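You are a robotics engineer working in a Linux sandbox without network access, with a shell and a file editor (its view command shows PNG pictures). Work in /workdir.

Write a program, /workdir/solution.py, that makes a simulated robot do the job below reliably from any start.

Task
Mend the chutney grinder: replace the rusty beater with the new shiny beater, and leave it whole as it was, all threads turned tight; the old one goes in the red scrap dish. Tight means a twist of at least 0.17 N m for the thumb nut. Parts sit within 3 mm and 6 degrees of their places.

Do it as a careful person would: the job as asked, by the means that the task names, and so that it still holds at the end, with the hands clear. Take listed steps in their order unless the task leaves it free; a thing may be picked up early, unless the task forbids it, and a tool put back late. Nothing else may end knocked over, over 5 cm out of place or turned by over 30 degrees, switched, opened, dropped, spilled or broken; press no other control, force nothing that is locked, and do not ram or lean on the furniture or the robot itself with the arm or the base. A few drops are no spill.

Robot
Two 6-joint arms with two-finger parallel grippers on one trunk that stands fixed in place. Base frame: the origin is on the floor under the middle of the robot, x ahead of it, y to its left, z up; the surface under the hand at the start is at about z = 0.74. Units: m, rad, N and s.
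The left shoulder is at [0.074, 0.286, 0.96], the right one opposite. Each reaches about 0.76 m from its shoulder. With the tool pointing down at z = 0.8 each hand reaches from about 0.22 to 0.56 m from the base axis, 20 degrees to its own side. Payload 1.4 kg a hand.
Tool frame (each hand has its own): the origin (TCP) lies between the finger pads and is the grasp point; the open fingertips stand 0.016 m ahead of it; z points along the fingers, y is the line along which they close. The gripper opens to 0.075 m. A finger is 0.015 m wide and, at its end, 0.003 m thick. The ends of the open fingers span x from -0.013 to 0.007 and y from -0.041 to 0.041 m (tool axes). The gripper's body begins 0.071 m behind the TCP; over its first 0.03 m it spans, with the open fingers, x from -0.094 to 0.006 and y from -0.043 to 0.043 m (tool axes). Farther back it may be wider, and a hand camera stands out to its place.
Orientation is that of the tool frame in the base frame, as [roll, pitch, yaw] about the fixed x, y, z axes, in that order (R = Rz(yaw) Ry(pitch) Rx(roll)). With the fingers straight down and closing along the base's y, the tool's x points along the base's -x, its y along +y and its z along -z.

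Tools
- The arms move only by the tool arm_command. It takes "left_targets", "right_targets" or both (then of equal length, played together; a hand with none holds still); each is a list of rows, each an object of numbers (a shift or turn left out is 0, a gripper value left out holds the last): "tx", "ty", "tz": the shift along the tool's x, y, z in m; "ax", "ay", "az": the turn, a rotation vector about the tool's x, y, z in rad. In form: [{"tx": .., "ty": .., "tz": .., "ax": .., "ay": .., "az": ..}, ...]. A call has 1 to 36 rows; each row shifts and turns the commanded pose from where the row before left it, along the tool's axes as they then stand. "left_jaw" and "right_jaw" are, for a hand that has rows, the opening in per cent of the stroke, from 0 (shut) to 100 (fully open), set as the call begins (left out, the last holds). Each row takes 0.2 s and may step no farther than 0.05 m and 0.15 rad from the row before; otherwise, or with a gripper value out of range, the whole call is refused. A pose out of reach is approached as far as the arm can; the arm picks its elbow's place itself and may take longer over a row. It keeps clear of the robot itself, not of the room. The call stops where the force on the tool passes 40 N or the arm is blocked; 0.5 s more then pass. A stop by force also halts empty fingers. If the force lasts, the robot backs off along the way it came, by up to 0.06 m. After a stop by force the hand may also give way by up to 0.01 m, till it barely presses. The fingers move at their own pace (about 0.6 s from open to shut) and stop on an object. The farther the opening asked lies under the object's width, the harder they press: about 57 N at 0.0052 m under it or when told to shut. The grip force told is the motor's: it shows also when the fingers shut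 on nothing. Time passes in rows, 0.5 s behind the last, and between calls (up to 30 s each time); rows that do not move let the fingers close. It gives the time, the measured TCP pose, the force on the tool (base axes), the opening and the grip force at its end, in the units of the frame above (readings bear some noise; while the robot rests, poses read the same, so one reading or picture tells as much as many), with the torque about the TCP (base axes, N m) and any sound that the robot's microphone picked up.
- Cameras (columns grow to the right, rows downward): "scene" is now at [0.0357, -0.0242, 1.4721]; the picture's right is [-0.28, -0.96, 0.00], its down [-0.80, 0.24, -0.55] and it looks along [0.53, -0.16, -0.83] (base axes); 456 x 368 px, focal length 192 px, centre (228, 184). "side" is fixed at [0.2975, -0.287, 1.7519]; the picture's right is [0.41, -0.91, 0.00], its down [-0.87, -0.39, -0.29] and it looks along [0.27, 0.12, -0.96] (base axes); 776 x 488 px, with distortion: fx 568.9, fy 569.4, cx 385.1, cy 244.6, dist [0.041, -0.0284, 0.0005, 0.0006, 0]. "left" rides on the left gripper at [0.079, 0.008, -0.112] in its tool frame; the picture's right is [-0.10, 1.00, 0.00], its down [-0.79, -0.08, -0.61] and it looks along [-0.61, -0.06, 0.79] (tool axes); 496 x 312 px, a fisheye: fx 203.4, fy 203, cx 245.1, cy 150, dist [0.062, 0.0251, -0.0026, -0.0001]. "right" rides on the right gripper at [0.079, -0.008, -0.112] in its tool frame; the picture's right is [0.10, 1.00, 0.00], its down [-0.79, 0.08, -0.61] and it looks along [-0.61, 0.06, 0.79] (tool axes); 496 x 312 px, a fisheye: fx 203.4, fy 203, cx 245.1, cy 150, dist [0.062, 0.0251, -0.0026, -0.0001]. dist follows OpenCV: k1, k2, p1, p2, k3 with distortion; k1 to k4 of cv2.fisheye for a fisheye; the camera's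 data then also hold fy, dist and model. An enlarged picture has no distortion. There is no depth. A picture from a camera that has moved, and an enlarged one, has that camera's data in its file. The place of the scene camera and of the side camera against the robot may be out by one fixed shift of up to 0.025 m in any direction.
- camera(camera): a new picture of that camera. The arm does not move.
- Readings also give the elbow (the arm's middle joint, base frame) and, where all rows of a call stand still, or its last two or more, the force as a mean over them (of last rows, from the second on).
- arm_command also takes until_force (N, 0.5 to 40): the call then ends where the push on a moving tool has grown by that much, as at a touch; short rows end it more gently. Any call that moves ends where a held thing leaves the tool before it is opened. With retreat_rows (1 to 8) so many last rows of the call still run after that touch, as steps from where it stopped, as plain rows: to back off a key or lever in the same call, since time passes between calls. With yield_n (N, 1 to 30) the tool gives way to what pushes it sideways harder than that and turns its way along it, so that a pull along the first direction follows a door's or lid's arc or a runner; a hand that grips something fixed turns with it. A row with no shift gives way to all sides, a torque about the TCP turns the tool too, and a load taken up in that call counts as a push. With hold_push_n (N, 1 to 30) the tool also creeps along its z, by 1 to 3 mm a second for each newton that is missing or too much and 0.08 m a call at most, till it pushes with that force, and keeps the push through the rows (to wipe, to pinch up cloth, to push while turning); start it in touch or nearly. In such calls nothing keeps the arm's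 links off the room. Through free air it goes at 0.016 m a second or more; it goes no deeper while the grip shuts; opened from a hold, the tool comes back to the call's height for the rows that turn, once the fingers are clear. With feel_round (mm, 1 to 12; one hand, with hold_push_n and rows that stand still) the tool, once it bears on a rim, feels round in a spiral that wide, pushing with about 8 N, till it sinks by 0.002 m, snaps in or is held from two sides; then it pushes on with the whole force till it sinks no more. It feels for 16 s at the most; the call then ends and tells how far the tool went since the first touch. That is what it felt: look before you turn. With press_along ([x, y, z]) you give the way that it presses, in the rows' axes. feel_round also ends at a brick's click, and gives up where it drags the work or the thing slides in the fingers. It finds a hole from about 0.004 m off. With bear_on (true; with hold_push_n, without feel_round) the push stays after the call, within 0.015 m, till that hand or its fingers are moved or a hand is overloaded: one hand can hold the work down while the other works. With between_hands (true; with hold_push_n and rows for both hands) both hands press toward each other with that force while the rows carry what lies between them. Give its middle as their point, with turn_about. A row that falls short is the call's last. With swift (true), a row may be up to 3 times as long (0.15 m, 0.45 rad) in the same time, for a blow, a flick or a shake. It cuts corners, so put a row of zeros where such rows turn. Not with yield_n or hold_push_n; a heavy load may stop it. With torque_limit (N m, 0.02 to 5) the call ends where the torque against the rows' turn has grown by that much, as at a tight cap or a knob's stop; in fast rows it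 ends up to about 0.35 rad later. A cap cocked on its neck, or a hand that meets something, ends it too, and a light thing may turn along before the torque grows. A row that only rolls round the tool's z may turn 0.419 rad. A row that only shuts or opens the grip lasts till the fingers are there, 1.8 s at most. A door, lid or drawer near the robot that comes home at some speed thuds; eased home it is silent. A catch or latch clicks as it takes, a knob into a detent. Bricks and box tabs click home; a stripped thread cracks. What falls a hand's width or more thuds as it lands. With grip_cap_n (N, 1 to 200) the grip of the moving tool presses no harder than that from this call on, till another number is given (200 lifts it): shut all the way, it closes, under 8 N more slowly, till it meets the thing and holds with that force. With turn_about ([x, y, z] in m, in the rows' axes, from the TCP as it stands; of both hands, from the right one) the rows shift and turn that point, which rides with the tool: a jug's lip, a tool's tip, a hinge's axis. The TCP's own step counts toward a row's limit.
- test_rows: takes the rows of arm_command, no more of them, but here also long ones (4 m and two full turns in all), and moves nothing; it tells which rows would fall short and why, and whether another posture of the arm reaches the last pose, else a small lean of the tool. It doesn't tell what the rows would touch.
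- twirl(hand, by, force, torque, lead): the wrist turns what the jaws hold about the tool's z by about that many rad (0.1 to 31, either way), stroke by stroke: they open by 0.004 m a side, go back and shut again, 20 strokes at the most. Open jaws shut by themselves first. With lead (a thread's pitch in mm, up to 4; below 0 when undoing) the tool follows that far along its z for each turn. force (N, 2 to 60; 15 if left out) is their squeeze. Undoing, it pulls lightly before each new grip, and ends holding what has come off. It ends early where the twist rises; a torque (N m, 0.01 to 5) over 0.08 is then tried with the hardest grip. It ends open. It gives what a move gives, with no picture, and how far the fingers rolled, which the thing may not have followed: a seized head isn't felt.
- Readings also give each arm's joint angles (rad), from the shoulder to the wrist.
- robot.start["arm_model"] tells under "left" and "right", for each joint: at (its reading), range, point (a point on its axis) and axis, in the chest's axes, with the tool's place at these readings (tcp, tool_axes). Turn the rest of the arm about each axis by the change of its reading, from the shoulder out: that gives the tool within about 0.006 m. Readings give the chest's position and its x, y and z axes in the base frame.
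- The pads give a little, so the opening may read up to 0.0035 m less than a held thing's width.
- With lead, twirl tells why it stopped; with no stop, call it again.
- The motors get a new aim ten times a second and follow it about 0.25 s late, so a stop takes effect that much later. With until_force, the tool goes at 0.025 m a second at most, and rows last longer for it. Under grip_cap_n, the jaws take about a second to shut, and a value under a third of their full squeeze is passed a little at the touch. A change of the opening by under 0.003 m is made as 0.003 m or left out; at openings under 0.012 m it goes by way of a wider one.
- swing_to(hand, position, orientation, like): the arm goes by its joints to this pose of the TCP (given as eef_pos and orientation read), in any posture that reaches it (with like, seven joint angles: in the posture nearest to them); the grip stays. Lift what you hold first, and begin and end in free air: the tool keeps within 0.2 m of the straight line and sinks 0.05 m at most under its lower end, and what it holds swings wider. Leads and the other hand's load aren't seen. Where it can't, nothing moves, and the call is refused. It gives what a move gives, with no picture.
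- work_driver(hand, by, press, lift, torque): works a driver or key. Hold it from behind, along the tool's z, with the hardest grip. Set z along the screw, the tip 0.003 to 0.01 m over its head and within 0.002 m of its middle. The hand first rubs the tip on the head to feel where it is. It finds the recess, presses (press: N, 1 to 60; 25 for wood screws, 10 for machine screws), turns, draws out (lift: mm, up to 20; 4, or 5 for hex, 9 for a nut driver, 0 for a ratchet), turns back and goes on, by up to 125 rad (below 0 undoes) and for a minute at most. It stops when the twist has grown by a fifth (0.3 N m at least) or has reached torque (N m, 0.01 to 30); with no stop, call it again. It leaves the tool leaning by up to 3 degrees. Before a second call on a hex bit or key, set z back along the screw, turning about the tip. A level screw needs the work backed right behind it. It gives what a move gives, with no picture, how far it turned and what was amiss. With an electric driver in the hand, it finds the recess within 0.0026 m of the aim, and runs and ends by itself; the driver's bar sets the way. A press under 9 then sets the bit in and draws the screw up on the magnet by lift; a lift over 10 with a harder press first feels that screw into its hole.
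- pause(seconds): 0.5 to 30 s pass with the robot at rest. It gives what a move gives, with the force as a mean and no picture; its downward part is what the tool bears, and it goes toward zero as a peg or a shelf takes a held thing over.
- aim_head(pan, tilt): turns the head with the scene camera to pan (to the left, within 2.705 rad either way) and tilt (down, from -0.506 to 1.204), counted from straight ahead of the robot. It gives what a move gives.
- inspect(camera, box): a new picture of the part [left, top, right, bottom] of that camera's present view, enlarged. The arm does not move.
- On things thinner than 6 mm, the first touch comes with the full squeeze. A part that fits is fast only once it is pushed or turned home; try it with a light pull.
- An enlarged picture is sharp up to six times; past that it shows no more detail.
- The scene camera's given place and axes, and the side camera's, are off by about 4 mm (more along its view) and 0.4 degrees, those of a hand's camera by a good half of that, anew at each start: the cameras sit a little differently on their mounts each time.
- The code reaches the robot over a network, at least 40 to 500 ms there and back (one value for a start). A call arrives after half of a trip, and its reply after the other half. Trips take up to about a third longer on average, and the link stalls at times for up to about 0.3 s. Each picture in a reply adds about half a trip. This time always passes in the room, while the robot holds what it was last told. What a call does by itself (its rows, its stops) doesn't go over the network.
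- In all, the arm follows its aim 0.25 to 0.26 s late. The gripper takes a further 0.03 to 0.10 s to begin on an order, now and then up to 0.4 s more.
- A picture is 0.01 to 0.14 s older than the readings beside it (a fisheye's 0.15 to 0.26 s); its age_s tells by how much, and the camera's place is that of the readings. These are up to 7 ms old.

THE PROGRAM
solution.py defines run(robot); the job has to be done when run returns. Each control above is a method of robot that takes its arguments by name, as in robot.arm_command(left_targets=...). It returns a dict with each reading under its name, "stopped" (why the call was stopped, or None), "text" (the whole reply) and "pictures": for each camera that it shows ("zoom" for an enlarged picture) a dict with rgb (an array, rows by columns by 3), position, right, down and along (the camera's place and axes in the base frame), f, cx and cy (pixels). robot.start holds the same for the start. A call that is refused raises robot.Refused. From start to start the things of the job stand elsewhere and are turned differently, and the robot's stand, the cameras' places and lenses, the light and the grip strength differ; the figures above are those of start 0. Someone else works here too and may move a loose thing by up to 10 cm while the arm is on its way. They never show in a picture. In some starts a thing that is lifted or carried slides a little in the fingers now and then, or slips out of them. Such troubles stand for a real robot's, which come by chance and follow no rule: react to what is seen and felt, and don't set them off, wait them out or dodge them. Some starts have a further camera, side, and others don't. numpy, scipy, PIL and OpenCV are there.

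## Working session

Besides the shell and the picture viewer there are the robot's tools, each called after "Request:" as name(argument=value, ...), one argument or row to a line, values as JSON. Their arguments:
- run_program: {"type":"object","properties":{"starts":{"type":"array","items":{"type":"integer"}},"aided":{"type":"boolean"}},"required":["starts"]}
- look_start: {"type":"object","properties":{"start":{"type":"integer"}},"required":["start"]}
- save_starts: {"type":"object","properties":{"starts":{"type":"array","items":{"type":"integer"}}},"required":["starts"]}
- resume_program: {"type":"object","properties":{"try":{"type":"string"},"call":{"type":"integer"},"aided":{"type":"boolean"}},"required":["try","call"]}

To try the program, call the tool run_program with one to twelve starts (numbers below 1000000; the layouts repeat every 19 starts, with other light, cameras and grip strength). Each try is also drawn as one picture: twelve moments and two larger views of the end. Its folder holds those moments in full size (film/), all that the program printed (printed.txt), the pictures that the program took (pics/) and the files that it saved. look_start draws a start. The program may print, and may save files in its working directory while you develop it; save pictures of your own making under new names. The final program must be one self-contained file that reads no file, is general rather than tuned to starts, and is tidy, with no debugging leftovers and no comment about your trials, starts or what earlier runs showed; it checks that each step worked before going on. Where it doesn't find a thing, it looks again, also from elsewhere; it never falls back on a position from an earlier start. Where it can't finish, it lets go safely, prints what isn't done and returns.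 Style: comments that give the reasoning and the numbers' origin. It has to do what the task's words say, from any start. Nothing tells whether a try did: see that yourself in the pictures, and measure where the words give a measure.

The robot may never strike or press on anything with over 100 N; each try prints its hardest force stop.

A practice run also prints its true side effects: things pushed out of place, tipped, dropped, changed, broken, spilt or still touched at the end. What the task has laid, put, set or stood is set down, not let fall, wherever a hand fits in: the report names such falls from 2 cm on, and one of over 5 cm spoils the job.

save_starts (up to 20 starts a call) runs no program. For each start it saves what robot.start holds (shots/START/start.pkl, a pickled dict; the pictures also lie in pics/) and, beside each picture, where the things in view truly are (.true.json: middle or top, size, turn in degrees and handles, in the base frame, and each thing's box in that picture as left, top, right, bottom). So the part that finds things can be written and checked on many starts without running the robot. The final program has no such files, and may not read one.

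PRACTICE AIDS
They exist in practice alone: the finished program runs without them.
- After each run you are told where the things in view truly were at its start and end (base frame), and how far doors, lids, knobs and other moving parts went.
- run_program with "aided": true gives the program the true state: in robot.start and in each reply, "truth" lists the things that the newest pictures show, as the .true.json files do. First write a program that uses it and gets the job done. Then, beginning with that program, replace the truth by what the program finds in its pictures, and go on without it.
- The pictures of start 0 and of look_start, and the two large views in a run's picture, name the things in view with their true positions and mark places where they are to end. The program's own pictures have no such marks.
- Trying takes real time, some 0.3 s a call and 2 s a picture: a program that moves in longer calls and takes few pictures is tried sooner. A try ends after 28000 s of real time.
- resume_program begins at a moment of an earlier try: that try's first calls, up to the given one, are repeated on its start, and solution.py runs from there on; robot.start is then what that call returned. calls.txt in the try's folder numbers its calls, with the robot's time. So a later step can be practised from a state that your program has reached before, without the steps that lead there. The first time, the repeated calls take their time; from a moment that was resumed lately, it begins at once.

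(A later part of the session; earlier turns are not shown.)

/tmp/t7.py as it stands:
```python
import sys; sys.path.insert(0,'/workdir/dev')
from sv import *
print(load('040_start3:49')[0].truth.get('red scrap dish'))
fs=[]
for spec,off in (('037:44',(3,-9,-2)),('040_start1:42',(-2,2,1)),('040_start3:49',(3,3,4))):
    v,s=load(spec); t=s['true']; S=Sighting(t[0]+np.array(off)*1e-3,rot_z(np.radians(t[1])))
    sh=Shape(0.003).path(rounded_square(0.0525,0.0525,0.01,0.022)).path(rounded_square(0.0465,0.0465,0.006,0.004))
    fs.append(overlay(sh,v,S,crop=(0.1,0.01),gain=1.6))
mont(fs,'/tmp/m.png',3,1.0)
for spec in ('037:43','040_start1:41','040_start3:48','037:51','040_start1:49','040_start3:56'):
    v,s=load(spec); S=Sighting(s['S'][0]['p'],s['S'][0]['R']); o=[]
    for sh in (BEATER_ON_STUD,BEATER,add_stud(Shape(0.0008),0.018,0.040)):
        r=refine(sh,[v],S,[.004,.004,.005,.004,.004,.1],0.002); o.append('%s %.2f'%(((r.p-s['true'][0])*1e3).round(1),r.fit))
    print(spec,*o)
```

```bash
cd /workdir && sed -n 1,257p src/p4_sight.py; cat src/p5_shapes.py
```

```text
# ---------------------------------------------------------------- finding things by their edges

def blocked(eye, points, solid):
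    """Whether a convex solid (rows of normal and offset, normal . x <= offset) hides each point."""
    start = solid[:, 3] - solid[:, :3] @ eye
    closing = (points - eye) @ solid[:, :3].T
    share = start / np.where(np.abs(closing) < 1e-12, 1e-12, closing)
    enters = np.where(closing < 0, share, 0).max(-1)
    leaves = np.where(closing >= 0, share, 1).min(-1)
    return enters < leaves


def gripper_solids(opening):
    """The gripper's body and fingers in the tool's axes, about 1 mm larger than they are.

    A finger is a wedge, straight on the camera's side and flaring at 45 degrees on the far side;
    it thickens slowly at first, then fast.
    """
    gap = opening / 2
    solids = [[[0, 0, 1, -0.065], [1, 0, 0, 0.01], [-1, 0, 0, 0.07], [0, 1, 0, 0.048], [0, -1, 0, 0.048]]]
    for s in (1, -1):
        wedge = [[0, 0, 1, 0.0165], [1, 0, 0, 0.0065], [-1, 0, 1, 0.021], [0, -s, 0, 0.0003 - gap]]
        solids += [wedge + [[0, s, 0.2, gap + 0.0072]], wedge + [[0, s, 0.52, gap + 0.004], [0, s, 0, gap + 0.027]]]
    return [np.array(solid) for solid in solids]


def edge_field(image, blur):
    """Edges as complex numbers of twice their normal's angle, about 1 on a clean edge of any contrast."""
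    image = cv2.GaussianBlur(np.log(image + 25.0, dtype=np.float32), (0, 0), blur)
    slope = (cv2.Sobel(image, -1, 1, 0, scale=0.125) + 1j * cv2.Sobel(image, -1, 0, 1, scale=0.125)) * blur
    energy = (np.abs(slope) ** 2).sum(-1)
    # Dividing by the energy round about keeps each edge's peak and plays down busy reflections;
    # 0.015 is about the slope that the cameras' grain makes.
    return (slope ** 2).sum(-1) / (0.5 * energy + cv2.GaussianBlur(energy, (0, 0), 2.5 * blur) + 0.015 ** 2)


class Sheet:
    """A level piece of the room, as pictures look when they are laid flat on it (rows y, columns x)."""

    def __init__(self, low, high, step):
        self.step = step
        self.x, self.y = (np.arange(a, b + step / 2, step) for a, b in zip(low[:2], high[:2]))

    def points(self, z):
        return np.stack(np.broadcast_arrays(self.x[None, :], self.y[:, None], z), -1)

    def cells(self, offsets):
        return np.rint(offsets[..., :2] / self.step).astype(int)

    def lay(self, view, z):
        """The picture on the level z, and where it shows that level."""
        points = self.points(z)
        pixels = view.project(points)
        shown = view.shows(points, pixels)
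        distance = np.linalg.norm(points[shown] - view.p, axis=-1).mean() if shown.any() else 1.0
        blur = max(0.35 * self.step * view.f[0] / distance, 0.4)
        return view.sample(cv2.GaussianBlur(view.rgb.astype(np.float32), (0, 0), blur), pixels), shown

    def edges(self, views, z):
        """The views' mean edge field on the level z; near views count most."""
        total, weights = 0, 0
        for view in views:
            image, shown = self.lay(view, z)
            sharpness = (view.f[0] * self.step / np.linalg.norm(self.points(z) - view.p, axis=-1)) ** 2
            weight = ndimage.binary_erosion(shown, iterations=2) * np.minimum(sharpness, 2)
            total, weights = total + weight * edge_field(image, 1.0), weights + weight
        return (total / (weights + 0.15 * np.max(weights) + 1e-6)).astype(np.complex64)


class Shape:
    """A thing's edges in its own axes (z up from its foot), and the solids that hide them."""

    def __init__(self, spacing, yaws=1, period=2 * np.pi):
        self.spacing = spacing                          # between edge points
        self.yaws = np.arange(yaws) * period / yaws     # the turns that a search tries
        self.points, self.tangents, self.on_top = np.zeros((0, 3)), np.zeros((0, 3)), np.zeros(0, bool)
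        self.walls, self.solids = [], []

    def path(self, corners, on_top=True):
        """An edge through these corners; on_top marks those seen from every side."""
        corners = np.array(corners, float)
        length = np.r_[0, np.cumsum(np.linalg.norm(np.diff(corners, axis=0), axis=1))]
        count = max(int(length[-1] / self.spacing), 2)
        at = (np.arange(count) + 0.5) * length[-1] / count
        points, ahead = (np.stack([np.interp(s, length, c) for c in corners.T], 1) for s in (at, at + 1e-6))
        self.points = np.r_[self.points, points]
        self.tangents = np.r_[self.tangents, (ahead - points) / 1e-6]
        self.on_top = np.r_[self.on_top, np.full(count, on_top)]
        return self

    def ring(self, radius, z, on_top=True):
        return self.path([radius * heading(a) + z * UP for a in np.linspace(0, 2 * np.pi, 121)], on_top)

    def cylinder(self, radius, low, high):
        """An upright wall: it has two outlines, and hides what is behind it."""
        self.walls.append((radius, low, high))
        sides = [[*heading(a), 0.96 * radius] for a in np.arange(16) * np.pi / 8]
        self.solids.append(np.array(sides + [[0, 0, 1, high - 0.0003], [0, 0, -1, -low - 0.0003]]))
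        return self

    def block(self, low, high):
        self.solids.append(np.c_[np.r_[np.eye(3), -np.eye(3)], np.r_[high, np.negative(low)] - 0.0003])
        return self

    def seen_from(self, eye):
        points, tangents = [self.points], [self.tangents]
        for radius, low, high in self.walls:
            if np.hypot(*eye[:2]) > 1.5 * radius:
                heights = np.arange(low + self.spacing / 2, high, self.spacing)[:, None] * UP
                for s in (1, -1):
                    side = np.arctan2(eye[1], eye[0]) + s * np.arccos(radius / np.hypot(*eye[:2]))
                    points.append(radius * heading(side) + heights)
                    tangents.append(UP + 0 * heights)
        points, tangents = np.concatenate(points), np.concatenate(tangents)
        seen = np.ones(len(points), bool)
        for solid in self.solids:
            seen &= ~blocked(eye, points, solid)
        return points[seen], tangents[seen]


class Sighting:
    """Where a thing is (its foot p and its axes R), with the edge strength found at each point in view."""

    def __init__(self, p, R, strengths=()):
        self.p, self.R = np.array(p, float), R
        self.fit = np.sum(strengths) / (len(strengths) + 10)        # 0 to about 1
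        # Rivals are ranked by what they explain beyond chance (0.3 a point, in a busy patch);
        # by the mean, a pose would gain from turning its faint edges out of sight.
        self.evidence = np.sum(strengths) - 0.3 * len(strengths)

    @property
    def yaw(self):
        return np.arctan2(self.R[1, 0] - self.R[0, 1], self.R[0, 0] + self.R[1, 1])

    @property
    def tilt(self):
        return np.arccos(np.clip(self.R[2, 2], -1, 1))


def strongest(sightings):
    return max(sightings, key=lambda sighting: sighting.evidence)


def edge_profiles(shape, view, p, R, nudge, reach):
    """Across each visible edge point: offsets, the edge strength there, and how the offset grows
    with the pose and with a nudge of the picture (in rad). Offsets count in widths of the blur."""
    points, tangents = shape.seen_from((view.p - p) @ R)
    arms, tangents = points @ R.T, tangents @ R.T
    pixels = view.project(p + arms)
    shown = view.shows(p + arms, pixels)
    arms, tangents, pixels = arms[shown], tangents[shown], pixels[shown]
    by_shift = np.stack([view.project(p + arms + 1e-5 * axis) - pixels for axis in np.eye(3)], -1) / 1e-5
    normal = np.einsum("nij,nj->ni", by_shift, tangents) @ [[0, 1], [-1, 0]]
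    normal /= np.linalg.norm(normal, axis=1, keepdims=True) + 1e-9
    slope = np.einsum("ni,nij->nj", normal, by_shift)
    scale = view.f[0] / np.linalg.norm(p - view.p)
    blur = float(np.clip(np.round(0.3 * shape.spacing * scale) * 0.4, 0.8, 2.0))
    if blur not in view.fields:
        field = edge_field(view.rgb, blur)
        view.fields[blur] = np.stack([field.real, field.imag], -1).astype(np.float32)
    offsets = np.linspace(-1, 1, 41) * (reach * scale + 3 * blur)
    across = (pixels + nudge * view.f)[:, None] + offsets[:, None] * normal[:, None]
    strength = np.maximum((view.sample(view.fields[blur], across) @ [1, 1j] * (normal @ [1, -1j])[:, None] ** 2).real, 0)
    return offsets / blur + 0 * strength, strength, np.c_[slope, np.cross(arms, slope)] / blur, normal * view.f / blur


def refine(shape, views, start, spread, reach):
    """Pulls a sighting onto the edges in the views.

    spread tells how far it may be off (x, y, z, then the three turns); reach is how far round each
    edge point the search goes. Each point is drawn to the edges near it, over a narrowing range.
    The gears' play leaves each picture out by about 0.003 rad, so each may shift by itself too.
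    """
    spread = np.r_[spread, np.full(2 * len(views), 0.003 if len(views) > 1 else 1e-6)]
    p, R, x = start.p, start.R, np.zeros(len(spread))
    for share in (1.0, 0.5, 0.2, 0.0):
        parts = [edge_profiles(shape, view, p, R, x[6 + 2 * i:8 + 2 * i], share * reach) for i, view in enumerate(views)]
        offsets, strength, by_pose, by_nudge = zip(*parts)
        offsets, strength = np.concatenate(offsets), np.concatenate(strength)
        slopes = np.c_[np.concatenate(by_pose), block_diag(*by_nudge)]
        if len(slopes) < 15:
            return Sighting(start.p, start.R)
        step = np.zeros(len(x))
        for narrow in (0.5, 0.5, 0.35, 0.35, 0.25, 0.25):
            width = np.maximum(narrow * offsets[:, -1], 1.0)
            pull = strength ** 3 * np.exp(-0.5 * ((offsets - (slopes @ step)[:, None]) / width[:, None]) ** 2)
            target = (pull * offsets).sum(1) / (pull.sum(1) + 1e-9)
            # Neighbouring points err alike, so each counts for less than its own width would say.
            weight = 0.3 * pull.max(1) / (pull.max(1) + 0.1) / width ** 2
            normal = slopes.T @ (weight[:, None] * slopes) + np.diag(spread ** -2.0)
            step = np.linalg.solve(normal, slopes.T @ (weight * target) - x / spread ** 2)
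        x += step
        p, R = start.p + x[:3], turn(x[3:6]) @ start.R
    near = np.abs(offsets - (slopes @ step)[:, None]) < 0.6
    found = Sighting(p, R, (strength * near).max(1))
    found.nudges = x[6:].reshape(-1, 2)  # DEV
    return found


def best_yaw(shape, views, p):
    """The yaw at which an upright thing at p fits best."""
    def evidence(yaw):
        strength = np.concatenate([edge_profiles(shape, view, p, rot_z(yaw), np.zeros(2), 0)[1] for view in views])
        return Sighting(p, rot_z(yaw), strength[:, 12:29].max(1)).evidence
    return max(shape.yaws, key=evidence)


def search(shape, views, sheet, z, count):
    """The places on the sheet where an upright thing with its foot on the level z fits, the best first."""
    yaws, points, tangents = shape.yaws, shape.points[shape.on_top], shape.tangents[shape.on_top]
    levels = np.rint(points[:, 2] / (1.5 * sheet.step))
    half = int(np.hypot(points[:, 0], points[:, 1]).max() / sheet.step) + 1
    scores = np.zeros((len(yaws), len(sheet.y), len(sheet.x)), np.float32)
    for level in np.unique(levels):
        here = levels == level
        edges = sheet.edges(views, z + points[here, 2].mean())
        for score, yaw in zip(scores, yaws):
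            cells = sheet.cells(points[here] @ rot_z(yaw).T)[:, ::-1] + half
            pattern = np.zeros((2 * half + 1, 2 * half + 1), np.complex64)
            np.add.at(pattern, tuple(cells.T), -(tangents[here] @ rot_z(yaw).T @ [1, 1j, 0]) ** 2)
            for part in (np.real, np.imag):
                score += cv2.filter2D(np.ascontiguousarray(part(edges)), -1, np.ascontiguousarray(part(pattern)),
                                      borderType=cv2.BORDER_CONSTANT)
    peaks = np.argwhere(scores == ndimage.maximum_filter(scores, (3, 5, 5), mode=("wrap", "nearest", "nearest")))
    peaks = peaks[np.argsort(-scores[tuple(peaks.T)])[:count]]
    return [Sighting([sheet.x[j], sheet.y[i], z], rot_z(yaws[k])) for k, i, j in peaks]


def search_tumbled(shape, views, places, count):
    """Like search(), for a thing that lies any way up with its middle on one of a block of places.

    Turns are tried 15 degrees apart. Each picture is laid flat and split by the directions of its edges.
    """
    around, middle, step = places.mean((0, 1, 2)), shape.points[:, 2].max() / 2 * UP, 1.2 * shape.spacing
    half, reach = int(1.6 * np.linalg.norm(shape.points - middle, axis=1).max() / step), np.ptp(places[..., 0]) / 2 + 0.008
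    sheet = Sheet(around - reach - half * step, around + reach + half * step, step)
    size, laid, found = len(sheet.x) - 2 * half, [], []
    for view in views:
        field = sheet.edges([view], around[2])
        edges = np.array([np.maximum(-(field / way).real, 0) for way in circle(1, 12) @ [1, 1j, 0]], np.float32)
        # An edge counts by what it has over the like ones within 6 mm; else long rims would fit anything.
        edges -= 1.4 * ndimage.gaussian_filter(edges, (0, 0.006 / step, 0.006 / step))
        cells = np.clip(sheet.cells(view.carry(places.reshape(-1, 3), around[2]) - around + reach), 0, size - 1)
        laid.append((view, sliding_window_view(edges, (size, size), axis=(1, 2)), cells @ [1, size]))
    for R in [turn(tilt * axis) @ rot_z(yaw) for tilt in np.linspace(0, np.pi, 13)
              for axis in circle(1, int(24 * np.sin(tilt)) + 1) for yaw in shape.yaws[::3]]:
        scores = 0
        for view, windows, cells in laid:
            points, tangents = shape.seen_from((view.p - around) @ R + middle)
            at, ahead = (view.carry(around + (p - middle) @ R.T, around[2]) for p in (points, points + 1e-5 * tangents))
            ways = np.rint(np.angle((ahead - at) @ [1, 1j, 0]) * 12 / np.pi).astype(int) % 12
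            x, y = np.clip(sheet.cells(at - around) + half, 0, 2 * half).T
            scores = scores + windows[ways, y, x].sum(0).ravel()[cells]
        found.append((scores.max(), Sighting(places.reshape(-1, 3)[scores.argmax()] - R @ middle, R)))
    return [sighting for _, sighting in sorted(found, key=lambda scored: -scored[0])[:count]]


# ---------------------------------------------------------------- the things' shapes
# All sizes are in metres and were measured from enlarged pictures taken all round each thing.

def oblong(x0, x1, half_width, z):
    """Three sides of a rectangle, open toward x0."""
    return [(x0, half_width, z), (x1, half_width, z), (x1, -half_width, z), (x0, -half_width, z)]


def rounded_square(half_x, half_y, radius, z):
    corners = [np.array([sx * (half_x - radius), sy * (half_y - radius), z]) + radius * heading(i * np.pi / 2 + a)
               for i, (sx, sy) in enumerate(((1, 1), (-1, 1), (-1, -1), (1, -1))) for a in np.linspace(0, np.pi / 2, 7)]
    return corners + corners[:1]


def add_nut(shape):
    """A knurled cap with a chamfered top, on a short boss."""
    shape.ring(0.010, 0.018).ring(0.0118, 0.016).ring(0.0118, 0.0045, False)
    return shape.cylinder(0.008, 0, 0.0045).cylinder(0.0118, 0.0045, 0.016).cylinder(0.0102, 0.016, 0.018)


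def add_bush(shape, radius, z, height):
    """The collar and the beater's hub: a tube with an 8.7 mm bore and chamfered edges."""
    top = z + height
    shape.ring(radius, top - 0.0008).ring(0.00435, top - 0.0012).ring(0.005, top + 0.0002)
    return shape.cylinder(radius, z, top - 0.0008)


def add_blades(shape):
    """Two flat bars, 68 x 8 x 3 mm; the low one lies along x."""
    for quarter in range(4):
        z, spin = (0.0035, 0.0085)[quarter % 2], rot_z(quarter * np.pi / 2)
        shape.path(oblong(0.009, 0.0338, 0.0038, z + 0.0008) @ spin.T)
        shape.path(oblong(0.009, 0.0338, 0.0038, z - 0.0010) @ spin.T, False)
    shape.block((-0.034, -0.0039, 0.002), (0.034, 0.0039, 0.0044))
    return shape.block((-0.0039, -0.034, 0.007), (0.0039, 0.034, 0.0094))


def add_underside(shape, radius):
    """The rim and the bore's chamfer at a part's foot."""
    return shape.ring(radius, 0.0002, False).ring(0.005, -0.0002, False)


def add_stud(shape, bare_from, tip):
    return shape.ring(0.003, tip).ring(0.004, tip - 0.0013).cylinder(0.004, bare_from, tip - 0.0013)


def add_lid(shape, z):
    """The clear lid shows by its rim, the inside of its dark gasket, the tab (along x) and the fin."""
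    shape.ring(0.0622, z + 0.0084).ring(0.0506, z + 0.0056)
    shape.path(oblong(0.062, 0.096, 0.015, z + 0.009))
    for y in (0.007, -0.007):
        shape.path([(-0.018, y, z + 0.034), (0.018, y, z + 0.034)], False)
    return shape


def add_jar(shape, z):
    """The rim, the loop of the handle (along x), the foot and the body."""
    shape.ring(0.0575, z + RIM)
    for y in (0.0105, -0.0105):
        shape.path([(0.062, y, z + 0.1065), (0.108, y, z + 0.1065), (0.114, y, z + 0.101)])
        shape.path([(0.114, y, z + 0.101), (0.102, y, z + 0.052), (0.094, y, z + 0.043), (0.068, y, z + 0.04)], False)
    return shape.ring(0.0695, z + 0.004, False).cylinder(0.0695, z + 0.002, z + 0.008).cylinder(0.055, z + 0.06, z + 0.104)


RIM, LID_SEAT, STUD_FOOT = 0.109, 0.104, 0.048      # heights in the jar: rim, lid's foot, flange under the beater
MOUTH_RADIUS, FLANGE_HEIGHT = 0.054, 0.003          # the flange stands that high over the jar's floor
STUD_HEIGHT, BEATER_HEIGHT, COLLAR_HEIGHT, NUT_HEIGHT = 0.0385, 0.018, 0.010, 0.018
FLOOR = 0.004                           # of the tray and of the dish, over the table

NUT = add_underside(add_nut(Shape(0.001)), 0.008)
COLLAR = add_underside(add_bush(Shape(0.001), 0.010, 0, COLLAR_HEIGHT), 0.010)
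COLLAR_ON_STUD = add_stud(add_bush(Shape(0.001), 0.010, 0, COLLAR_HEIGHT), COLLAR_HEIGHT, STUD_HEIGHT - BEATER_HEIGHT)
BEATER = add_underside(add_blades(add_bush(Shape(0.0013, 36, np.pi), 0.009, 0, BEATER_HEIGHT)), 0.009)
BEATER_ON_STUD = add_stud(add_blades(add_bush(Shape(0.0013, 36, np.pi), 0.009, 0, BEATER_HEIGHT)),
                          BEATER_HEIGHT, STUD_HEIGHT)
STUD = add_stud(Shape(0.0008), 0, STUD_HEIGHT).ring(0.010, 0).cylinder(0.010, -0.005, 0)
LID = add_lid(Shape(0.003, 90), 0).ring(0.0546, 0.0044)
LID_ON_JAR = add_jar(add_lid(Shape(0.003, 90), 0), -LID_SEAT)
CLOSED_JAR = add_jar(add_lid(Shape(0.003, 90), LID_SEAT), 0)
OPEN_JAR = add_jar(Shape(0.003, 90), 0)
for edge in (0.00675, -0.00675):        # without the lid's tab over it, the flat of the handle's top shows too
    OPEN_JAR.path([(0.064, edge, 0.1065), (0.104, edge, 0.1065)])
TRAY = Shape(0.006, 45, np.pi).path(rounded_square(0.125, 0.1175, 0.02, 0.011))
DISH = Shape(0.003, 18, np.pi / 2).path(rounded_square(0.0525, 0.0525, 0.013, 0.022))
```

```bash
cd /workdir && for s in 5 7; do echo "=== $s"; grep -E "^(TUM|PLAN)|'jaw': 0.0|stopped" runs/056_start$s/out.txt | sed -n '/TUM/,$p' | cut -c1-220 | head -30; done; echo; echo "=== 4"; sed -n '/TUM thumb nut v86/,/TUM thumb nut v91/p' runs/056_start4/out.txt | cut -c1-200
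```

```text
=== 5
TUM thumb nut v40 IN [ 0.4117 -0.1245  0.802 ] tilt 90 fit 0.62 true [0.413, -0.116, 0.798] 90 [-1. -9.  4.]
PLAN cost 0.71 yaw 1.57 lean -0.00 side 0.00 w 0.0276 room 0.7 margin 0.50 [ 0.4117 -0.1235  0.8185] pinch 2.7
  . r t451.8 n3 {'jaw': 0.0} [ 0.4109 -0.1259  0.822 ] e [-0.7 -2.4  3.5] [-0.9 -0.2 -0.4] F [1.  1.3 8.3] T [0.12 0.   0.02] w 0.0 g 44.2 
TUM thumb nut v45 IN [ 0.4169 -0.1193  0.8008] tilt 89 fit 0.67 true [0.418, -0.11, 0.798] 90 [-1. -9.  3.]
PLAN cost -0.44 yaw 1.72 lean -0.00 side 0.00 w 0.0233 room 2.7 margin 0.50 [ 0.4167 -0.1183  0.8173] pinch -3.1
  . r t510.3 n3 {'jaw': 0.0} [ 0.4166 -0.1201  0.8226] e [-0.2 -1.8  5.3] [-1.  -0.3 -0.2] F [0.1 0.1 8.5] T [ 0.14 -0.04  0.  ] w 0.0 g 44.2 
TUM thumb nut v50 IN [ 0.4213 -0.12    0.8014] tilt 88 fit 0.61 true [0.423, -0.111, 0.798] 90 [-2. -9.  3.]
PLAN cost -0.19 yaw 1.72 lean -0.00 side -0.00 w 0.0227 room 1.3 margin 0.48 [ 0.4212 -0.119   0.8179] pinch -1.8
  . r t569.9 n3 {'jaw': 0.0} [ 0.4271 -0.1196  0.8225] e [ 5.9 -0.6  4.6] [-0.7 -1.5 -0.3] F [-0.4 -1.2  5.9] T [ 0.05  0.01 -0.04] w 0.0 g 44.4 
TUM thumb nut v55 IN [ 0.4269 -0.1192  0.8011] tilt 89 fit 0.61 true [0.428, -0.11, 0.798] 90 [-1. -9.  3.]
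PLAN cost -0.02 yaw 2.02 lean -0.00 side -0.00 w 0.0261 room 1.4 margin 0.51 [ 0.4265 -0.1183  0.8176] pinch -1.0
  . r t629.1 n3 {'jaw': 0.0} [ 0.429  -0.1194  0.8221] e [ 2.5 -1.   4.6] [-0.7 -0.8 -0.2] F [0.3 0.1 6.8] T [0.08 0.   0.02] w 0.0 g 45.1 
TUM thumb nut v60 IN [ 0.4209 -0.1238  0.8001] tilt 89 fit 0.57 true [0.422, -0.114, 0.798] 90 [ -1. -10.   2.]
PLAN cost 0.10 yaw 1.97 lean -0.00 side 0.09 w 0.023 room 1.9 margin 0.37 [ 0.422  -0.1223  0.8165] pinch -0.4
  . r t684.0 n3 {'jaw': 0.0} [ 0.425  -0.1231  0.8219] e [ 3.1 -0.8  5.4] [-0.6 -0.7 -0.3] F [1.7 1.4 9.6] T [ 0.13 -0.01  0.03] w 0.0 g 44.8 
TUM thumb nut v65 IN [ 0.4201 -0.1244  0.8011] tilt 89 fit 0.63 true [0.421, -0.115, 0.798] 90 [-1. -9.  3.]
PLAN cost 0.38 yaw 1.72 lean -0.00 side -0.00 w 0.0256 room 0.4 margin 0.49 [ 0.4199 -0.1234  0.8176] pinch 1.0
  . r t739.0 n3 {'jaw': 0.0} [ 0.4211 -0.124   0.8221] e [ 1.2 -0.5  4.5] [-0.4 -0.6 -0.2] F [-0.6  0.2  8.5] T [ 0.16 -0.07  0.01] w 0.0 g 44.5 
TUM thumb nut v70 IN [ 0.4165 -0.1247  0.8017] tilt 90 fit 0.63 true [0.418, -0.116, 0.798] 90 [-2. -9.  4.]
PLAN cost 0.36 yaw 1.57 lean -0.00 side 0.00 w 0.0249 room 0.6 margin 0.48 [ 0.4165 -0.1237  0.8182] pinch 0.9
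  . r t795.5 n3 {'jaw': 0.0} [ 0.4154 -0.1253  0.8222] e [-1.1 -1.6  4. ] [-0.6  0.3 -0.4] F [-3.1 -1.4  7.4] T [ 0.12 -0.07  0.  ] w 0.0 g 44.4 
TUM thumb nut v75 IN [ 0.4215 -0.1241  0.8013] tilt 89 fit 0.61 true [0.423, -0.115, 0.798] 90 [-2. -9.  3.]
PLAN cost 0.17 yaw 1.61 lean -0.00 side -0.10 w 0.0227 room 1.0 margin 0.63 [ 0.4198 -0.1231  0.8177] pinch -0.0
  . r t852.2 n3 {'jaw': 0.0} [ 0.4214 -0.1238  0.8219] e [ 1.6 -0.7  4.2] [-0.1 -0.6 -0.1] F [-1.9 -0.2  6.9] T [ 0.06 -0.05  0.03] w 0.0 g 44.6 
TUM thumb nut v80 IN [ 0.4222 -0.1221  0.8017] tilt 89 fit 0.64 true [0.424, -0.113, 0.798] 90 [-2. -9.  4.]
PLAN cost 0.15 yaw 1.87 lean -0.00 side -0.00 w 0.0257 room 0.8 margin 0.50 [ 0.4219 -0.1211  0.8182] pinch -0.1
  . r t911.1 n3 {'jaw': 0.0} [ 0.4227 -0.1218  0.8221] e [ 0.8 -0.7  3.9] [-0.8 -0.4 -0.2] F [-0.3 -0.5  6.5] T [ 0.12  0.01 -0.01] w 0.0 g 44.0 
=== 7
TUM thumb nut v40 IN [ 0.4085 -0.1192  0.8009] tilt 90 fit 0.64 true [0.412, -0.126, 0.798] 90 [-4.  7.  3.]
PLAN cost -0.01 yaw 1.17 lean -0.00 side -0.08 w 0.0227 room 1.0 margin 0.69 [ 0.4076 -0.1177  0.8173] pinch -0.9
  . r t529.6 n3 {'jaw': 0.0} [ 0.4117 -0.1184  0.8211] e [ 4.1 -0.7  3.8] [-0.4 -0.9 -0.1] F [-0.9 -0.6  6.3] T [ 0.01  0.06 -0.04] w 0.0 g 38.6 
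TUM thumb nut v45 IN [ 0.4146 -0.0866  0.7945] tilt 0 fit 0.00 true [0.415, -0.124, 0.798] 90 [-0. 37. -4.]
TUM thumb nut v49 out [ 0.412  -0.1109  0.749 ] tilt 0 fit 0.00 true [0.415, -0.124, 0.798] 90 [ -3.  13. -49.]
TUM thumb nut v53 IN [ 0.4116 -0.1175  0.8016] tilt 90 fit 0.62 true [0.415, -0.124, 0.798] 90 [-3.  7.  4.]
PLAN cost 0.11 yaw 1.42 lean -0.00 side 0.00 w 0.0255 room 0.9 margin 0.62 [ 0.4118 -0.1165  0.8181] pinch -0.3
  . r t667.1 n3 {'jaw': 0.0} [ 0.4102 -0.1184  0.8216] e [-1.6 -1.9  3.5] [-0.7  0.1 -0.2] F [-1.  -0.5  5.6] T [ 0.   -0.01  0.02] w 0.0 g 38.3 
TUM thumb nut v58 IN [ 0.4082 -0.1168  0.8013] tilt 89 fit 0.63 true [0.411, -0.123, 0.798] 90 [-3.  6.  3.]
PLAN cost -0.26 yaw 1.40 lean -0.00 side 0.04 w 0.023 room 1.7 margin 0.58 [ 0.4089 -0.1159  0.8178] pinch -2.1
  . r t729.1 n3 {'jaw': 0.0} [ 0.408  -0.117   0.8211] e [-1.  -1.   3.3] [-0.7  0.   0.1] F [-1.7 -1.1  7.3] T [ 0.05  0.02 -0.02] w 0.0 g 38.5 
TUM thumb nut v63 IN [ 0.4034 -0.1161  0.8011] tilt 89 fit 0.64 true [0.407, -0.123, 0.798] 90 [-4.  7.  3.]
PLAN cost 0.11 yaw 1.27 lean -0.00 side 0.00 w 0.0242 room 0.7 margin 0.62 [ 0.4037 -0.1151  0.8176] pinch -0.3
  . r t791.8 n3 {'jaw': 0.0} [ 0.4038 -0.1163  0.8212] e [ 0.1 -1.2  3.6] [-0.4 -0.1 -0.4] F [-1.9 -1.2  5.7] T [ 0.08  0.   -0.03] w 0.0 g 38.5 
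TUM thumb nut v68 IN [ 0.3981 -0.115   0.8006] tilt 89 fit 0.62 true [0.401, -0.122, 0.798] 90 [-3.  7.  3.]
PLAN cost -0.15 yaw 1.27 lean -0.00 side 0.11 w 0.0226 room 2.0 margin 0.52 [ 0.4001 -0.1145  0.817 ] pinch -1.6
  . r t858.1 n3 {'jaw': 0.0} [ 0.4008 -0.1145  0.8212] e [0.7 0.  4.1] [-0.5 -0.5 -0. ] F [3.1 1.5 8.1] T [-0.01  0.09 -0.01] w 0.0 g 38.9 
TUM thumb nut v73 IN [ 0.3979 -0.1149  0.8007] tilt 89 fit 0.62 true [0.401, -0.122, 0.798] 90 [-3.  7.  3.]
PLAN cost 0.39 yaw 1.12 lean -0.00 side 0.00 w 0.0245 room 0.1 margin 0.62 [ 0.3983 -0.114   0.8172] pinch 1.2
  . r t924.5 n3 {'jaw': 0.0} [ 0.3982 -0.115   0.8208] e [-0.1 -0.9  3.6] [-0.4 -0.  -0.4] F [-1.6 -0.9  7.4] T [0.03 0.06 0.02] w 0.0 g 39.1 
TUM thumb nut v78 IN [ 0.3986 -0.1155  0.8013] tilt 89 fit 0.65 true [0.402, -0.122, 0.798] 90 [-3.  7.  3.]
PLAN cost 0.13 yaw 1.12 lean -0.00 side -0.00 w 0.023 room 1.0 margin 0.62 [ 0.3991 -0.1146  0.8178] pinch -0.1
  . r t985.0 n3 {'jaw': 0.0} [ 0.3962 -0.1152  0.8213] e [-2.9 -0.6  3.5] [-0.5  0.6 -0.3] F [0.1 0.7 7.7] T [0.03 0.05 0.02] w 0.0 g 38.8 

=== 4
TUM thumb nut v86 out [ 0.3117 -0.2684  0.7563] tilt 42 fit 0.82 true [0.313, -0.266, 0.756] 41 [-1. -2.  0.]
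PLAN cost 0.04 yaw -0.10 lean 0.50 side -0.01 w 0.0227 room 23.0 margin 0.32 [ 0.3076 -0.2679  0.766 ] pinch 206.5
  . r t891.8 n1 {'swing': 1} [ 0.3271 -0.2739  0.823 ] e [-0.1 -0.7 -0. ] [0.  0.1 0.3] F [ 1.3 -0.7 -1.2] T [ 0.01 -0.04  0.02] w 0.0304 g 0.1 
  . r t895.3 n14 {'jaw': 40.98} [ 0.3062 -0.2676  0.8049] e [-1.4  0.3 -1.1] [ 0.1  0.2 -0.2] F [ 2.6  0.8 -0.7] T [ 0.04  0.03 -0.04] w 0.0304 g 0.1 
  . r t896.2 n2  [ 0.3072 -0.2676  0.8001] e [-0.4  0.4 19.1] [ 0.1 -0.1 -0.1] F [-0.4  0.9  1.5] T [ 0.04  0.02 -0.03] w 0.0304 g 0.1 ["right hand out of reach, approached as far as the arm can: row 
  . r t897.1 n1 {'swing': 1} [ 0.3073 -0.2676  0.8002] e [0.1 0.  0.1] [ 0.1 -0.  -0.1] F [-0.2 -0.7 -0.7] T [-0.01  0.01  0.02] w 0.0304 g 0.0 
  . r t897.9 n7  [ 0.3073 -0.2676  0.8002] e [-0.3  0.4 34.2] [ 0.2 -0.1 -0.2] F [-0.4  0.5 -0.9] T [ 0.01  0.01 -0.01] w 0.0304 g 0.1 ["right hand out of reach, approached as far as the arm can: row 
  . r t898.8 n1 {'swing': 1} [ 0.3073 -0.2676  0.8002] e [0. 0. 0.] [0. 0. 0.] F [ 0.6 -1.  -0.3] T [ 0.01  0.01 -0.01] w 0.0304 g 0.0 
  . r t900.1 n3  [ 0.307  -0.2679  0.8392] e [-0.3 -0.4 -1. ] [ 0.  -0.  -0.1] F [-0.8 -0.6 -2.3] T [ 0.02 -0.06 -0.01] w 0.0304 g 0.1 
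  . r t901.5 n3 {'jaw': 51.73} [ 0.3074 -0.2679  0.8395] e [ 0.1 -0.4 -0.7] [ 0.  -0.  -0.1] F [-0.   0.2 -0.6] T [-0.03  0.    0.01] w 0.0383 g 0.0 
  . r t902.8 n3  [ 0.3064 -0.2675  0.8791] e [-0.9  0.1 -1.1] [-0.  -0.1  0. ] F [-0.1 -0.7 -2.3] T [ 0.02 -0.03  0.03] w 0.0383 g 0.2 
  . r t903.7 n1 {'swing': 1} [ 0.3076 -0.2673  0.8799] e [ 0.3  0.3 -0.2] [-0.  -0.2  0. ] F [-0.9 -0.4 -0.6] T [ 0.02 -0.02  0.02] w 0.0383 g 0.0 
  . r t907.2 n13 {'jaw': 40.0} [ 0.4099 -0.0874  0.923 ] e [-1.5 -0.5 -1. ] [-0.2 -0.5  0.4] F [-3.3 -1.7 -0.6] T [ 0.02 -0.02  0.03] w 0.0304 g 0.0 
  view 90 r
S r v90 jar [ 0.4098 -0.085   0.7426] y135 t0.1 fit [0.73] dguess [-1.6  1.9  0.6] dtrue [-2.5  0.3  2.1] y-0 t0
  . r t908.5 n1 {'swing': 1} [ 0.4113 -0.0869  0.9243] e [-0.1 -0.   0.3] [-0.2 -0.5  0.4] F [-5.  -1.7 -0.8] T [ 0.01 -0.06  0.03] w 0.0304 g 0.0 
  . r t913.6 n22  [ 0.3079 -0.2791  0.8787] e [-0.7  0.5 -0. ] [ 0.1  0.1 -0.2] F [ 2.8  1.3 -0.1] T [ 0.02  0.02 -0.02] w 0.0304 g 0.0 
  view 91 r
  . r t914.7 n1 {'swing': 1} [ 0.3079 -0.2791  0.8787] e [-0.7  0.5 -0. ] [ 0.1  0.1 -0.2] F [2.2 1.8 0.2] T [-0.01  0.04 -0.01] w 0.0304 g 0.1 
  . r t918.4 n15  [ 0.3265 -0.2616  0.8237] e [-0.2  0.2  0.7] [0.2 0.1 0.3] F [-2.3 -0.2  0.7] T [-0.05 -0.01 -0.01] w 0.0304 g 0.0 
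  view 92 r
  . r t919.6 n1 {'swing': 1} [ 0.3264 -0.2619  0.8234] e [-0.3 -0.1  0.4] [0.2 0.1 0.3] F [ 0.2  0.3 -0.1] T [-0.04  0.04  0.05] w 0.0304 g 0.1 
  . r t922.2 n10  [ 0.329  -0.2692  0.8222] e [-0.2 -1.  -0.8] [0.1 0.2 0.3] F [ 2.1  0.7 -1. ] T [0.   0.03 0.02] w 0.0304 g 0.0 
  view 93 r
  . r t923.4 n1 {'swing': 1} [ 0.329  -0.2685  0.8228] e [-0.2 -0.3 -0.2] [0.1 0.  0.3] F [ 2.7 -1.1  0.1] T [-0.02 -0.03  0.  ] w 0.0304 g 0.0 
  . r t926.0 n10  [ 0.3277 -0.2755  0.8223] e [ 0.1 -0.7 -0.7] [0.1 0.2 0.3] F [ 1.9  0.3 -0.4] T [ 0.   -0.03  0.06] w 0.0304 g 0.1 
  view 94 r
TUM thumb nut v91 out [ 0.3117 -0.2685  0.7566] tilt 41 fit 0.83 true [0.313, -0.266, 0.756] 41 [-1. -3.  1.]
```

```bash
cd /workdir && cat dev/t7.py; cat dev/tv.py; cat dev/t12.py; grep -n "def log_tumbled" -A25 dev/lib.py; grep -n "def log_plan" -A16 dev/lib.py
```

```text
from tcases import *
import time
def one(c):
    V=views(c); part=part_of(c); t0=time.process_time(); around=c['around']
    taken=[]
    T={}
    for v in V: T.update(v.truth)
    for n,t in T.items():
        if any(k in n for k in ('nut','collar','beater')) and n!=lib.NAMES.get(c['name'],c['name']) and 'centre' in t: taken.append(np.array(t['centre']))
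    s=locate_tumbled(part,V,around,taken); dt=time.process_time()-t0
    if s is None: return '%s %s %s there=%d none cpu %.0f'%('MISS' if c['there'] else 'ok0 ',c['id'],c['name'],c['there'],dt)
    mid=s.p+s.R[:,2]*part.height/2; t=np.degrees(s.tilt)
    if 'centre' not in c['true']: return 'FALSE %s %s fit %.2f %s'%(c['id'],c['name'],s.fit,mid.round(3))
    d=mid-c['true']['centre']; tt=c['true']['tilt']
    ok=np.linalg.norm(d)<0.012 and min(abs(t-tt),abs(180-t-tt) if c['name']=='collar' else 99)<15
    return '%s %s %s there=%d d=%s tilt %.0f/%d fit %.2f cpu %.0f'%('ok1 ' if ok else 'BAD ',c['id'],c['name'],c['there'],(d*1000).round(0),t,tt,s.fit,dt)
if __name__=='__main__':
    from multiprocessing import Pool
    C=allcases()
    if sys.argv[1:]: C=[c for c in C if c['id'] in sys.argv[1:]]
    C.sort(key=lambda c:('beater' in c['name'],not c['there']))
    with Pool(2) as P:
        for r in P.imap(one,C): print(r,flush=True)
# tv.py run:firstnum ... : the four pictures of a tumbled search
import sys; sys.path.insert(0,'/workdir/dev')
from lib import *
from PIL import Image, ImageDraw
rows=[]
for a in sys.argv[1:]:
    r,n=a.split(':'); D=pickle.load(open('/workdir/runs/%s/views/%03d.t'%(r,int(n)),'rb')); row=[]
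    for k in (D['nums']+[None]*4)[:4]:
        if k is None: row.append(np.zeros((320,320,3),np.uint8)); continue
        v=load_view('/workdir/runs/%s/views/%03d.pkl'%(r,k)); im=v.rgb
        row.append(cv2.resize((255*(im/255.)**0.7).astype(np.uint8),(320,320),interpolation=cv2.INTER_AREA))
    rows.append(np.hstack(row))
Image.fromarray(np.vstack(rows)).save('/tmp/m.png')
from tcases import *
import time
def one(c):
    f=sorted(glob.glob('/workdir/runs/%s/state_*.pkl'%c['run']))[-1]
    job=lib.load_state(None,f)[2]; bench,hand=job.bench,job.right; hand.held=None
    if c['mouth'] is not None: bench.centre_jar_on(c['around'])
    part={'thumb nut':bench.nut,'collar':bench.collar,'rusty beater':bench.old,'shiny beater':bench.new}[c['name']]; part.outline=part_of(c).outline
    if 'R' in c and np.linalg.norm(c['p']-c['around'])>1e-6: s=Sighting(c['p'],c['R'])
    else: s=locate_tumbled(part_of(c),views(c),c['around'],[c['around']+z*UP for z in (0.012,0.026)])
    if s is None: return c['id']+' none'
    part.put(s.p,s.R); part.tumbled=True; L=[]; lib.dbg=lambda *a: L.append(' '.join(map(str,a))); t=time.process_time()
    plan=hand.plan_tumbled_grasp(part); lib.log_plan(hand,part,plan); txt='%s %s tilt %.0f %s'%(c['id'],c['name'],np.degrees(s.tilt),L[-1])
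    if plan:
        hand.held=part; hand.hold=Sighting((part.at.p-plan.p)@plan.R,plan.R.T@part.at.R); hand.p,hand.R=plan.p,plan.R; hand.reply=dict(hand.reply,right_width=plan.detail[1])
        q=job.on_tray(); txt+=' | down '+('none' if q is None else 'tilt %.0f lean %.2f cost %.2f'%(np.degrees(hand.held_at((q.p,q.R)).tilt),np.arctan2(-q.R[2,0],-q.R[2,2]),q.cost))
    return txt+' cpu %.0f'%(time.process_time()-t)
if __name__=='__main__':
    from multiprocessing import Pool
    C=[c for c in allcases() if c['id'] in sys.argv[1:]]
    with Pool(2) as P:
        for r in P.imap(one,C): print(r,flush=True)
2347:def log_tumbled(hand, part, views, around, found):
2348-    T = {}
2349-    for v in views: T.update(v.truth)
2350-    t = T.get(NAMES.get(part.name, part.name)) or {}
2351-    found = found or Sighting(around, np.eye(3))
2352-    mid = found.p + found.R[:, 2] * part.height / 2
2353-    pickle.dump(dict(name=part.name, nums=[v.num for v in views], around=around, mouth=views[0].mouth, p=found.p, R=found.R, true=t), open('views/%03d.t' % views[0].num, 'wb'))
2354-    dbg('TUM', part.name, 'v%d' % views[0].num, 'IN' if views[0].mouth is not None else 'out', mid, 'tilt %.0f' % np.degrees(found.tilt), 'fit %.2f' % found.fit,
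2355-        'true', t.get('centre'), t.get('tilt'), '' if 'centre' not in t else ((mid - t['centre']) * 1000).round(0))
2356-def log_plan(hand, part, plan):
2357-    if plan is None: dbg('PLAN none'); return
2358-    dbg('PLAN', 'cost %.2f' % plan.cost, 'yaw %.2f lean %.2f side %.2f' % (yaw_of(plan.R), np.arctan2(-plan.R[2, 0], -plan.R[2, 2]), plan.R[2, 1]), 'w', round(plan.detail[1], 4),
2359-        'room %.1f' % (1000 * hand.clearance([(plan.p, plan.R)], part.width + TIGHT, [part], True)), 'margin %.2f' % hand.margin(plan.p, plan.R), plan.p, 'pinch %.1f' % (1000 * hand.bench.pinch(plan.p + finger_points(plan.detail[1] + TIGHT, 36) @ plan.R.T)))
2360-NAMES = {'jar': 'chutney jar', 'tray': 'brass tray', 'lid': 'chutney jar lid', 'collar': 'sealing collar'}
2361-def true_foot(name, T):
2362-    t = T.get(NAMES.get(name, name)) or T.get('red ' + name)
2363-    if t is None: return None
2364-    if 'centre' not in t: return at_height(t['top'], 0.74), t['yaw'], 0
2365-    y = np.radians(t['yaw']); off = {'jar': 0.023, 'lid': 0.017}.get(name, 0)
2366-    return np.array(t['centre']) - off * heading(y) - t['size'][2] / 2 * UP, t['yaw'], t['tilt']
2367-def log_sighting(hand, thing, view, S, guess=None):
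2368-    T = view.truth if view is not None else TRUTH
2369-    s = S[0] if S else None; t = true_foot(thing.name, T); guess = guess or thing.at
2370-    if view is not None:
2371-        pickle.dump(dict(name=thing.name, shape=[k for k, v in globals().items() if v is (thing.loose_shape if hand.held is thing else thing.shape)][0], S=[x.__dict__ for x in S], guess=guess and guess.__dict__, true=t), open('views/%03d.s' % view.num, 'wb'))
2372-    if s is None: dbg('S', thing.name, 'none'); return
2356:def log_plan(hand, part, plan):
2357-    if plan is None: dbg('PLAN none'); return
2358-    dbg('PLAN', 'cost %.2f' % plan.cost, 'yaw %.2f lean %.2f side %.2f' % (yaw_of(plan.R), np.arctan2(-plan.R[2, 0], -plan.R[2, 2]), plan.R[2, 1]), 'w', round(plan.detail[1], 4),
2359-        'room %.1f' % (1000 * hand.clearance([(plan.p, plan.R)], part.width + TIGHT, [part], True)), 'margin %.2f' % hand.margin(plan.p, plan.R), plan.p, 'pinch %.1f' % (1000 * hand.bench.pinch(plan.p + finger_points(plan.detail[1] + TIGHT, 36) @ plan.R.T)))
2360-NAMES = {'jar': 'chutney jar', 'tray': 'brass tray', 'lid': 'chutney jar lid', 'collar': 'sealing collar'}
2361-def true_foot(name, T):
2362-    t = T.get(NAMES.get(name, name)) or T.get('red ' + name)
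2363-    if t is None: return None
2364-    if 'centre' not in t: return at_height(t['top'], 0.74), t['yaw'], 0
2365-    y = np.radians(t['yaw']); off = {'jar': 0.023, 'lid': 0.017}.get(name, 0)
2366-    return np.array(t['centre']) - off * heading(y) - t['size'][2] / 2 * UP, t['yaw'], t['tilt']
2367-def log_sighting(hand, thing, view, S, guess=None):
2368-    T = view.truth if view is not None else TRUTH
2369-    s = S[0] if S else None; t = true_foot(thing.name, T); guess = guess or thing.at
2370-    if view is not None:
2371-        pickle.dump(dict(name=thing.name, shape=[k for k, v in globals().items() if v is (thing.loose_shape if hand.held is thing else thing.shape)][0], S=[x.__dict__ for x in S], guess=guess and guess.__dict__, true=t), open('views/%03d.s' % view.num, 'wb'))
2372-    if s is None: dbg('S', thing.name, 'none'); return
```

```bash
cd /workdir && python3 dev/tv.py 056_start5:45 056_start5:65 056_start7:58 056_start2:72 && grep -E "^S r" runs/056_start5/out.txt | cut -c1-60,100-260 | tail -22; grep -E "^S r" runs/056_start7/out.txt | sed -E 's/fit \[[^]]*\]//' | cut -c1-200 | tail -18
```

```text
S r v26 shiny beater [ 0.5786 -0.144   0.7413] y102 t0.4 fit.76, 0.76, 0.76, 0.76, 0.45, 0.44, 0.38] dguess [-1.  -0.4  0.3] dtrue [ 0.6 -7.   1.3] y0 t0
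S r v27 shiny beater* [ 0.4401 -0.2851  0.7679] y92 t0.9 fit 1.1 -9.1 -0.1] y1 t1
S r v28 tray [ 0.4011 -0.3437  0.743 ] y1 t0.1 fit [0.88] dg 3. ] y-89 t0
S r v29 jar [ 0.3857 -0.0063  0.7418] y-71 t0.6 fit [0.75, 00.52, 0.48, 0.48, 0.46, 0.42] dguess [0.8 0.7 1.8] dtrue [-2.2 -9.1  2.3] y1 t0
S r v30 jar [ 0.4116 -0.0943  0.742 ] y133 t0.1 fit [0.76, 0 0.49, 0.48, 0.44, 0.44, 0.44] dguess [ 2.3 -3.3  2. ] dtrue [ 0.2 -9.2  2.5] y1 t0
S r v32 jar [ 0.4101 -0.0925  0.7412] y133 t0.4 fit [0.68, 0 0.49, 0.44, 0.44, 0.42, 0.37] dguess [ 2.6 -5.4 -0.4] dtrue [-2.3 -7.4  1.7] y1 t0
S r v33 lid [ 0.4118 -0.0947  0.8455] y133 t0.4 fit [0.71, 0, 0.5, 0.44, 0.43, 0.44, 0.38] dguess [ 1.7 -2.2  0.3] dtrue [ -0.5 -10.1   1.5] y1 t0
S r v34 lid* [ 0.3995 -0.3849  0.7698] y166 t0.5 fit [0.86] 5  1.8] y1 t1
S r v35 tray [ 0.3991 -0.3437  0.7434] y1 t0.0 fit [0.9] dgu   3.4] y-89 t0
S r v36 thumb nut [ 0.4114 -0.0914  0.8179] y-5 t0.1 fit [0. 0.33, 0.33, 0.3, 0.29, 0.26] dguess [-0.5  3.3  0.7] dtrue [-1.6 -7.4 -0.1] y42 t0
S r v37 thumb nut [ 0.4125 -0.0914  0.8203] y-3 t0.4 fit [0. 0.65, 0.65, 0.65, 0.27, 0.23] dguess [1.1 0.  0.3] dtrue [-0.5 -7.4  0.3] y-19 t0
S r v38 thumb nut [ 0.4125 -0.0918  0.8222] y2 t0.3 fit [0.60.66, 0.66, 0.65, 0.28, 0.24] dguess [ 0.  -0.3 -0.2] dtrue [-0.5 -7.8  0.2] y-78 t0
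S r v39 thumb nut [ 0.413  -0.09    0.8239] y5 t0.2 fit [0.70.28, 0.24, 0.23, 0.22] dguess [ 0.5  1.8 -0.4] dtrue [-1.  -7.  -0.1] y38 t0
S r v44 jar [ 0.4139 -0.092   0.7411] y134 t0.5 fit [0.73] d  1.6] y1 t0
S r v49 jar [ 0.4137 -0.0915  0.7409] y134 t0.4 fit [0.75] d  1.4] y1 t0
S r v54 jar [ 0.4134 -0.0914  0.741 ] y134 t0.4 fit [0.75] d  1.5] y1 t0
S r v59 jar [ 0.4136 -0.092   0.7412] y134 t0.4 fit [0.76] d  1.7] y1 t0
S r v64 jar [ 0.4133 -0.0915  0.7412] y134 t0.4 fit [0.74] d  1.7] y1 t0
S r v69 jar [ 0.4137 -0.0921  0.741 ] y134 t0.4 fit [0.76] d  1.5] y1 t0
S r v74 jar [ 0.4136 -0.0914  0.7414] y134 t0.4 fit [0.77] d  1.9] y1 t0
S r v79 jar [ 0.4133 -0.0918  0.7413] y134 t0.5 fit [0.75] d  1.8] y1 t0
S r v84 jar [ 0.4124 -0.0931  0.7401] y134 t0.5 fit [0.73] d.3   0.6] y1 t0
S r v28 tray [ 0.3982 -0.328   0.743 ] y0 t0.1  dguess [1.7 0.5 3. ] dtrue [0.2 5.  3. ] y-90 t0
S r v29 jar [0.4263 0.0801 0.7407] y-80 t0.4  dguess [-0.4  3.3  0.7] dtrue [-6.2  8.4  1.2] y1 t0
S r v30 jar [ 0.4118 -0.0902  0.7413] y134 t0.2  dguess [ 1.6 -1.2  1.3] dtrue [-2.1  5.4  1.8] y0 t0
S r v32 jar [ 0.4097 -0.0881  0.7405] y136 t0.3  dguess [-0.9 12.5 -1.2] dtrue [-4.   7.7  1. ] y3 t0
S r v33 lid [ 0.4101 -0.088   0.8446] y133 t0.3  dguess [0.4 0.1 0.1] dtrue [-4.5  7.5  0.6] y0 t0
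S r v34 lid* [ 0.3833 -0.355   0.7692] y153 t0.8  dguess [ 1.6 -0.4 -0.2] dtrue [0.3 7.  1.2] y1 t0
S r v35 tray [ 0.3976 -0.3274  0.7429] y1 t0.1  dguess [1.  1.1 2.9] dtrue [-0.4  5.6  2.9] y-89 t0
S r v36 thumb nut [ 0.4116 -0.0871  0.817 ] y-3 t0.1  dguess [1.5 0.9 0.5] dtrue [-3.4  7.9 -1. ] y44 t0
S r v37 thumb nut [ 0.4138 -0.0882  0.8197] y-2 t0.2  dguess [ 2.2 -1.1  0.6] dtrue [-2.2  6.8 -0.3] y-18 t0
S r v38 thumb nut [ 0.4141 -0.0881  0.8218] y2 t0.2  dguess [ 0.3  0.  -0.1] dtrue [-1.9  6.9 -0.2] y-79 t0
S r v39 thumb nut [ 0.415  -0.0865  0.8239] y0 t0.1  dguess [0.9 1.6 0.1] dtrue [-3.   6.5 -0.1] y31 t0
S r v44 jar [ 0.4141 -0.0865  0.7409] y134 t0.3  dguess [-0.9  0.   0.4] dtrue [-3.9  6.1  0.4] y0 t0
S r v57 jar [ 0.4145 -0.0865  0.7408] y134 t0.3  dguess [-0.1  0.1 -0. ] dtrue [-3.5  6.1  1.3] y0 t0
S r v62 jar [ 0.4138 -0.087   0.7404] y134 t0.4  dguess [-1.3 -0.6 -0.4] dtrue [-3.2  5.6  0.9] y0 t0
S r v67 jar [ 0.4142 -0.0865  0.741 ] y134 t0.3  dguess [-0.4  0.2  0.6] dtrue [-2.8  6.1  1.5] y0 t0
S r v72 jar [ 0.4138 -0.0867  0.7407] y134 t0.3  dguess [-0.8 -0.3 -0.3] dtrue [-3.1  5.9  1.2] y0 t0
S r v77 jar [ 0.4134 -0.0867  0.7403] y134 t0.4  dguess [-1.1 -0.1 -0.4] dtrue [-3.6  5.9  0.8] y0 t0
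S r v82 jar [ 0.4133 -0.0865  0.7404] y134 t0.4  dguess [-0.9 -0.   0.2] dtrue [-3.7  6.1  0.9] y0 t0
```

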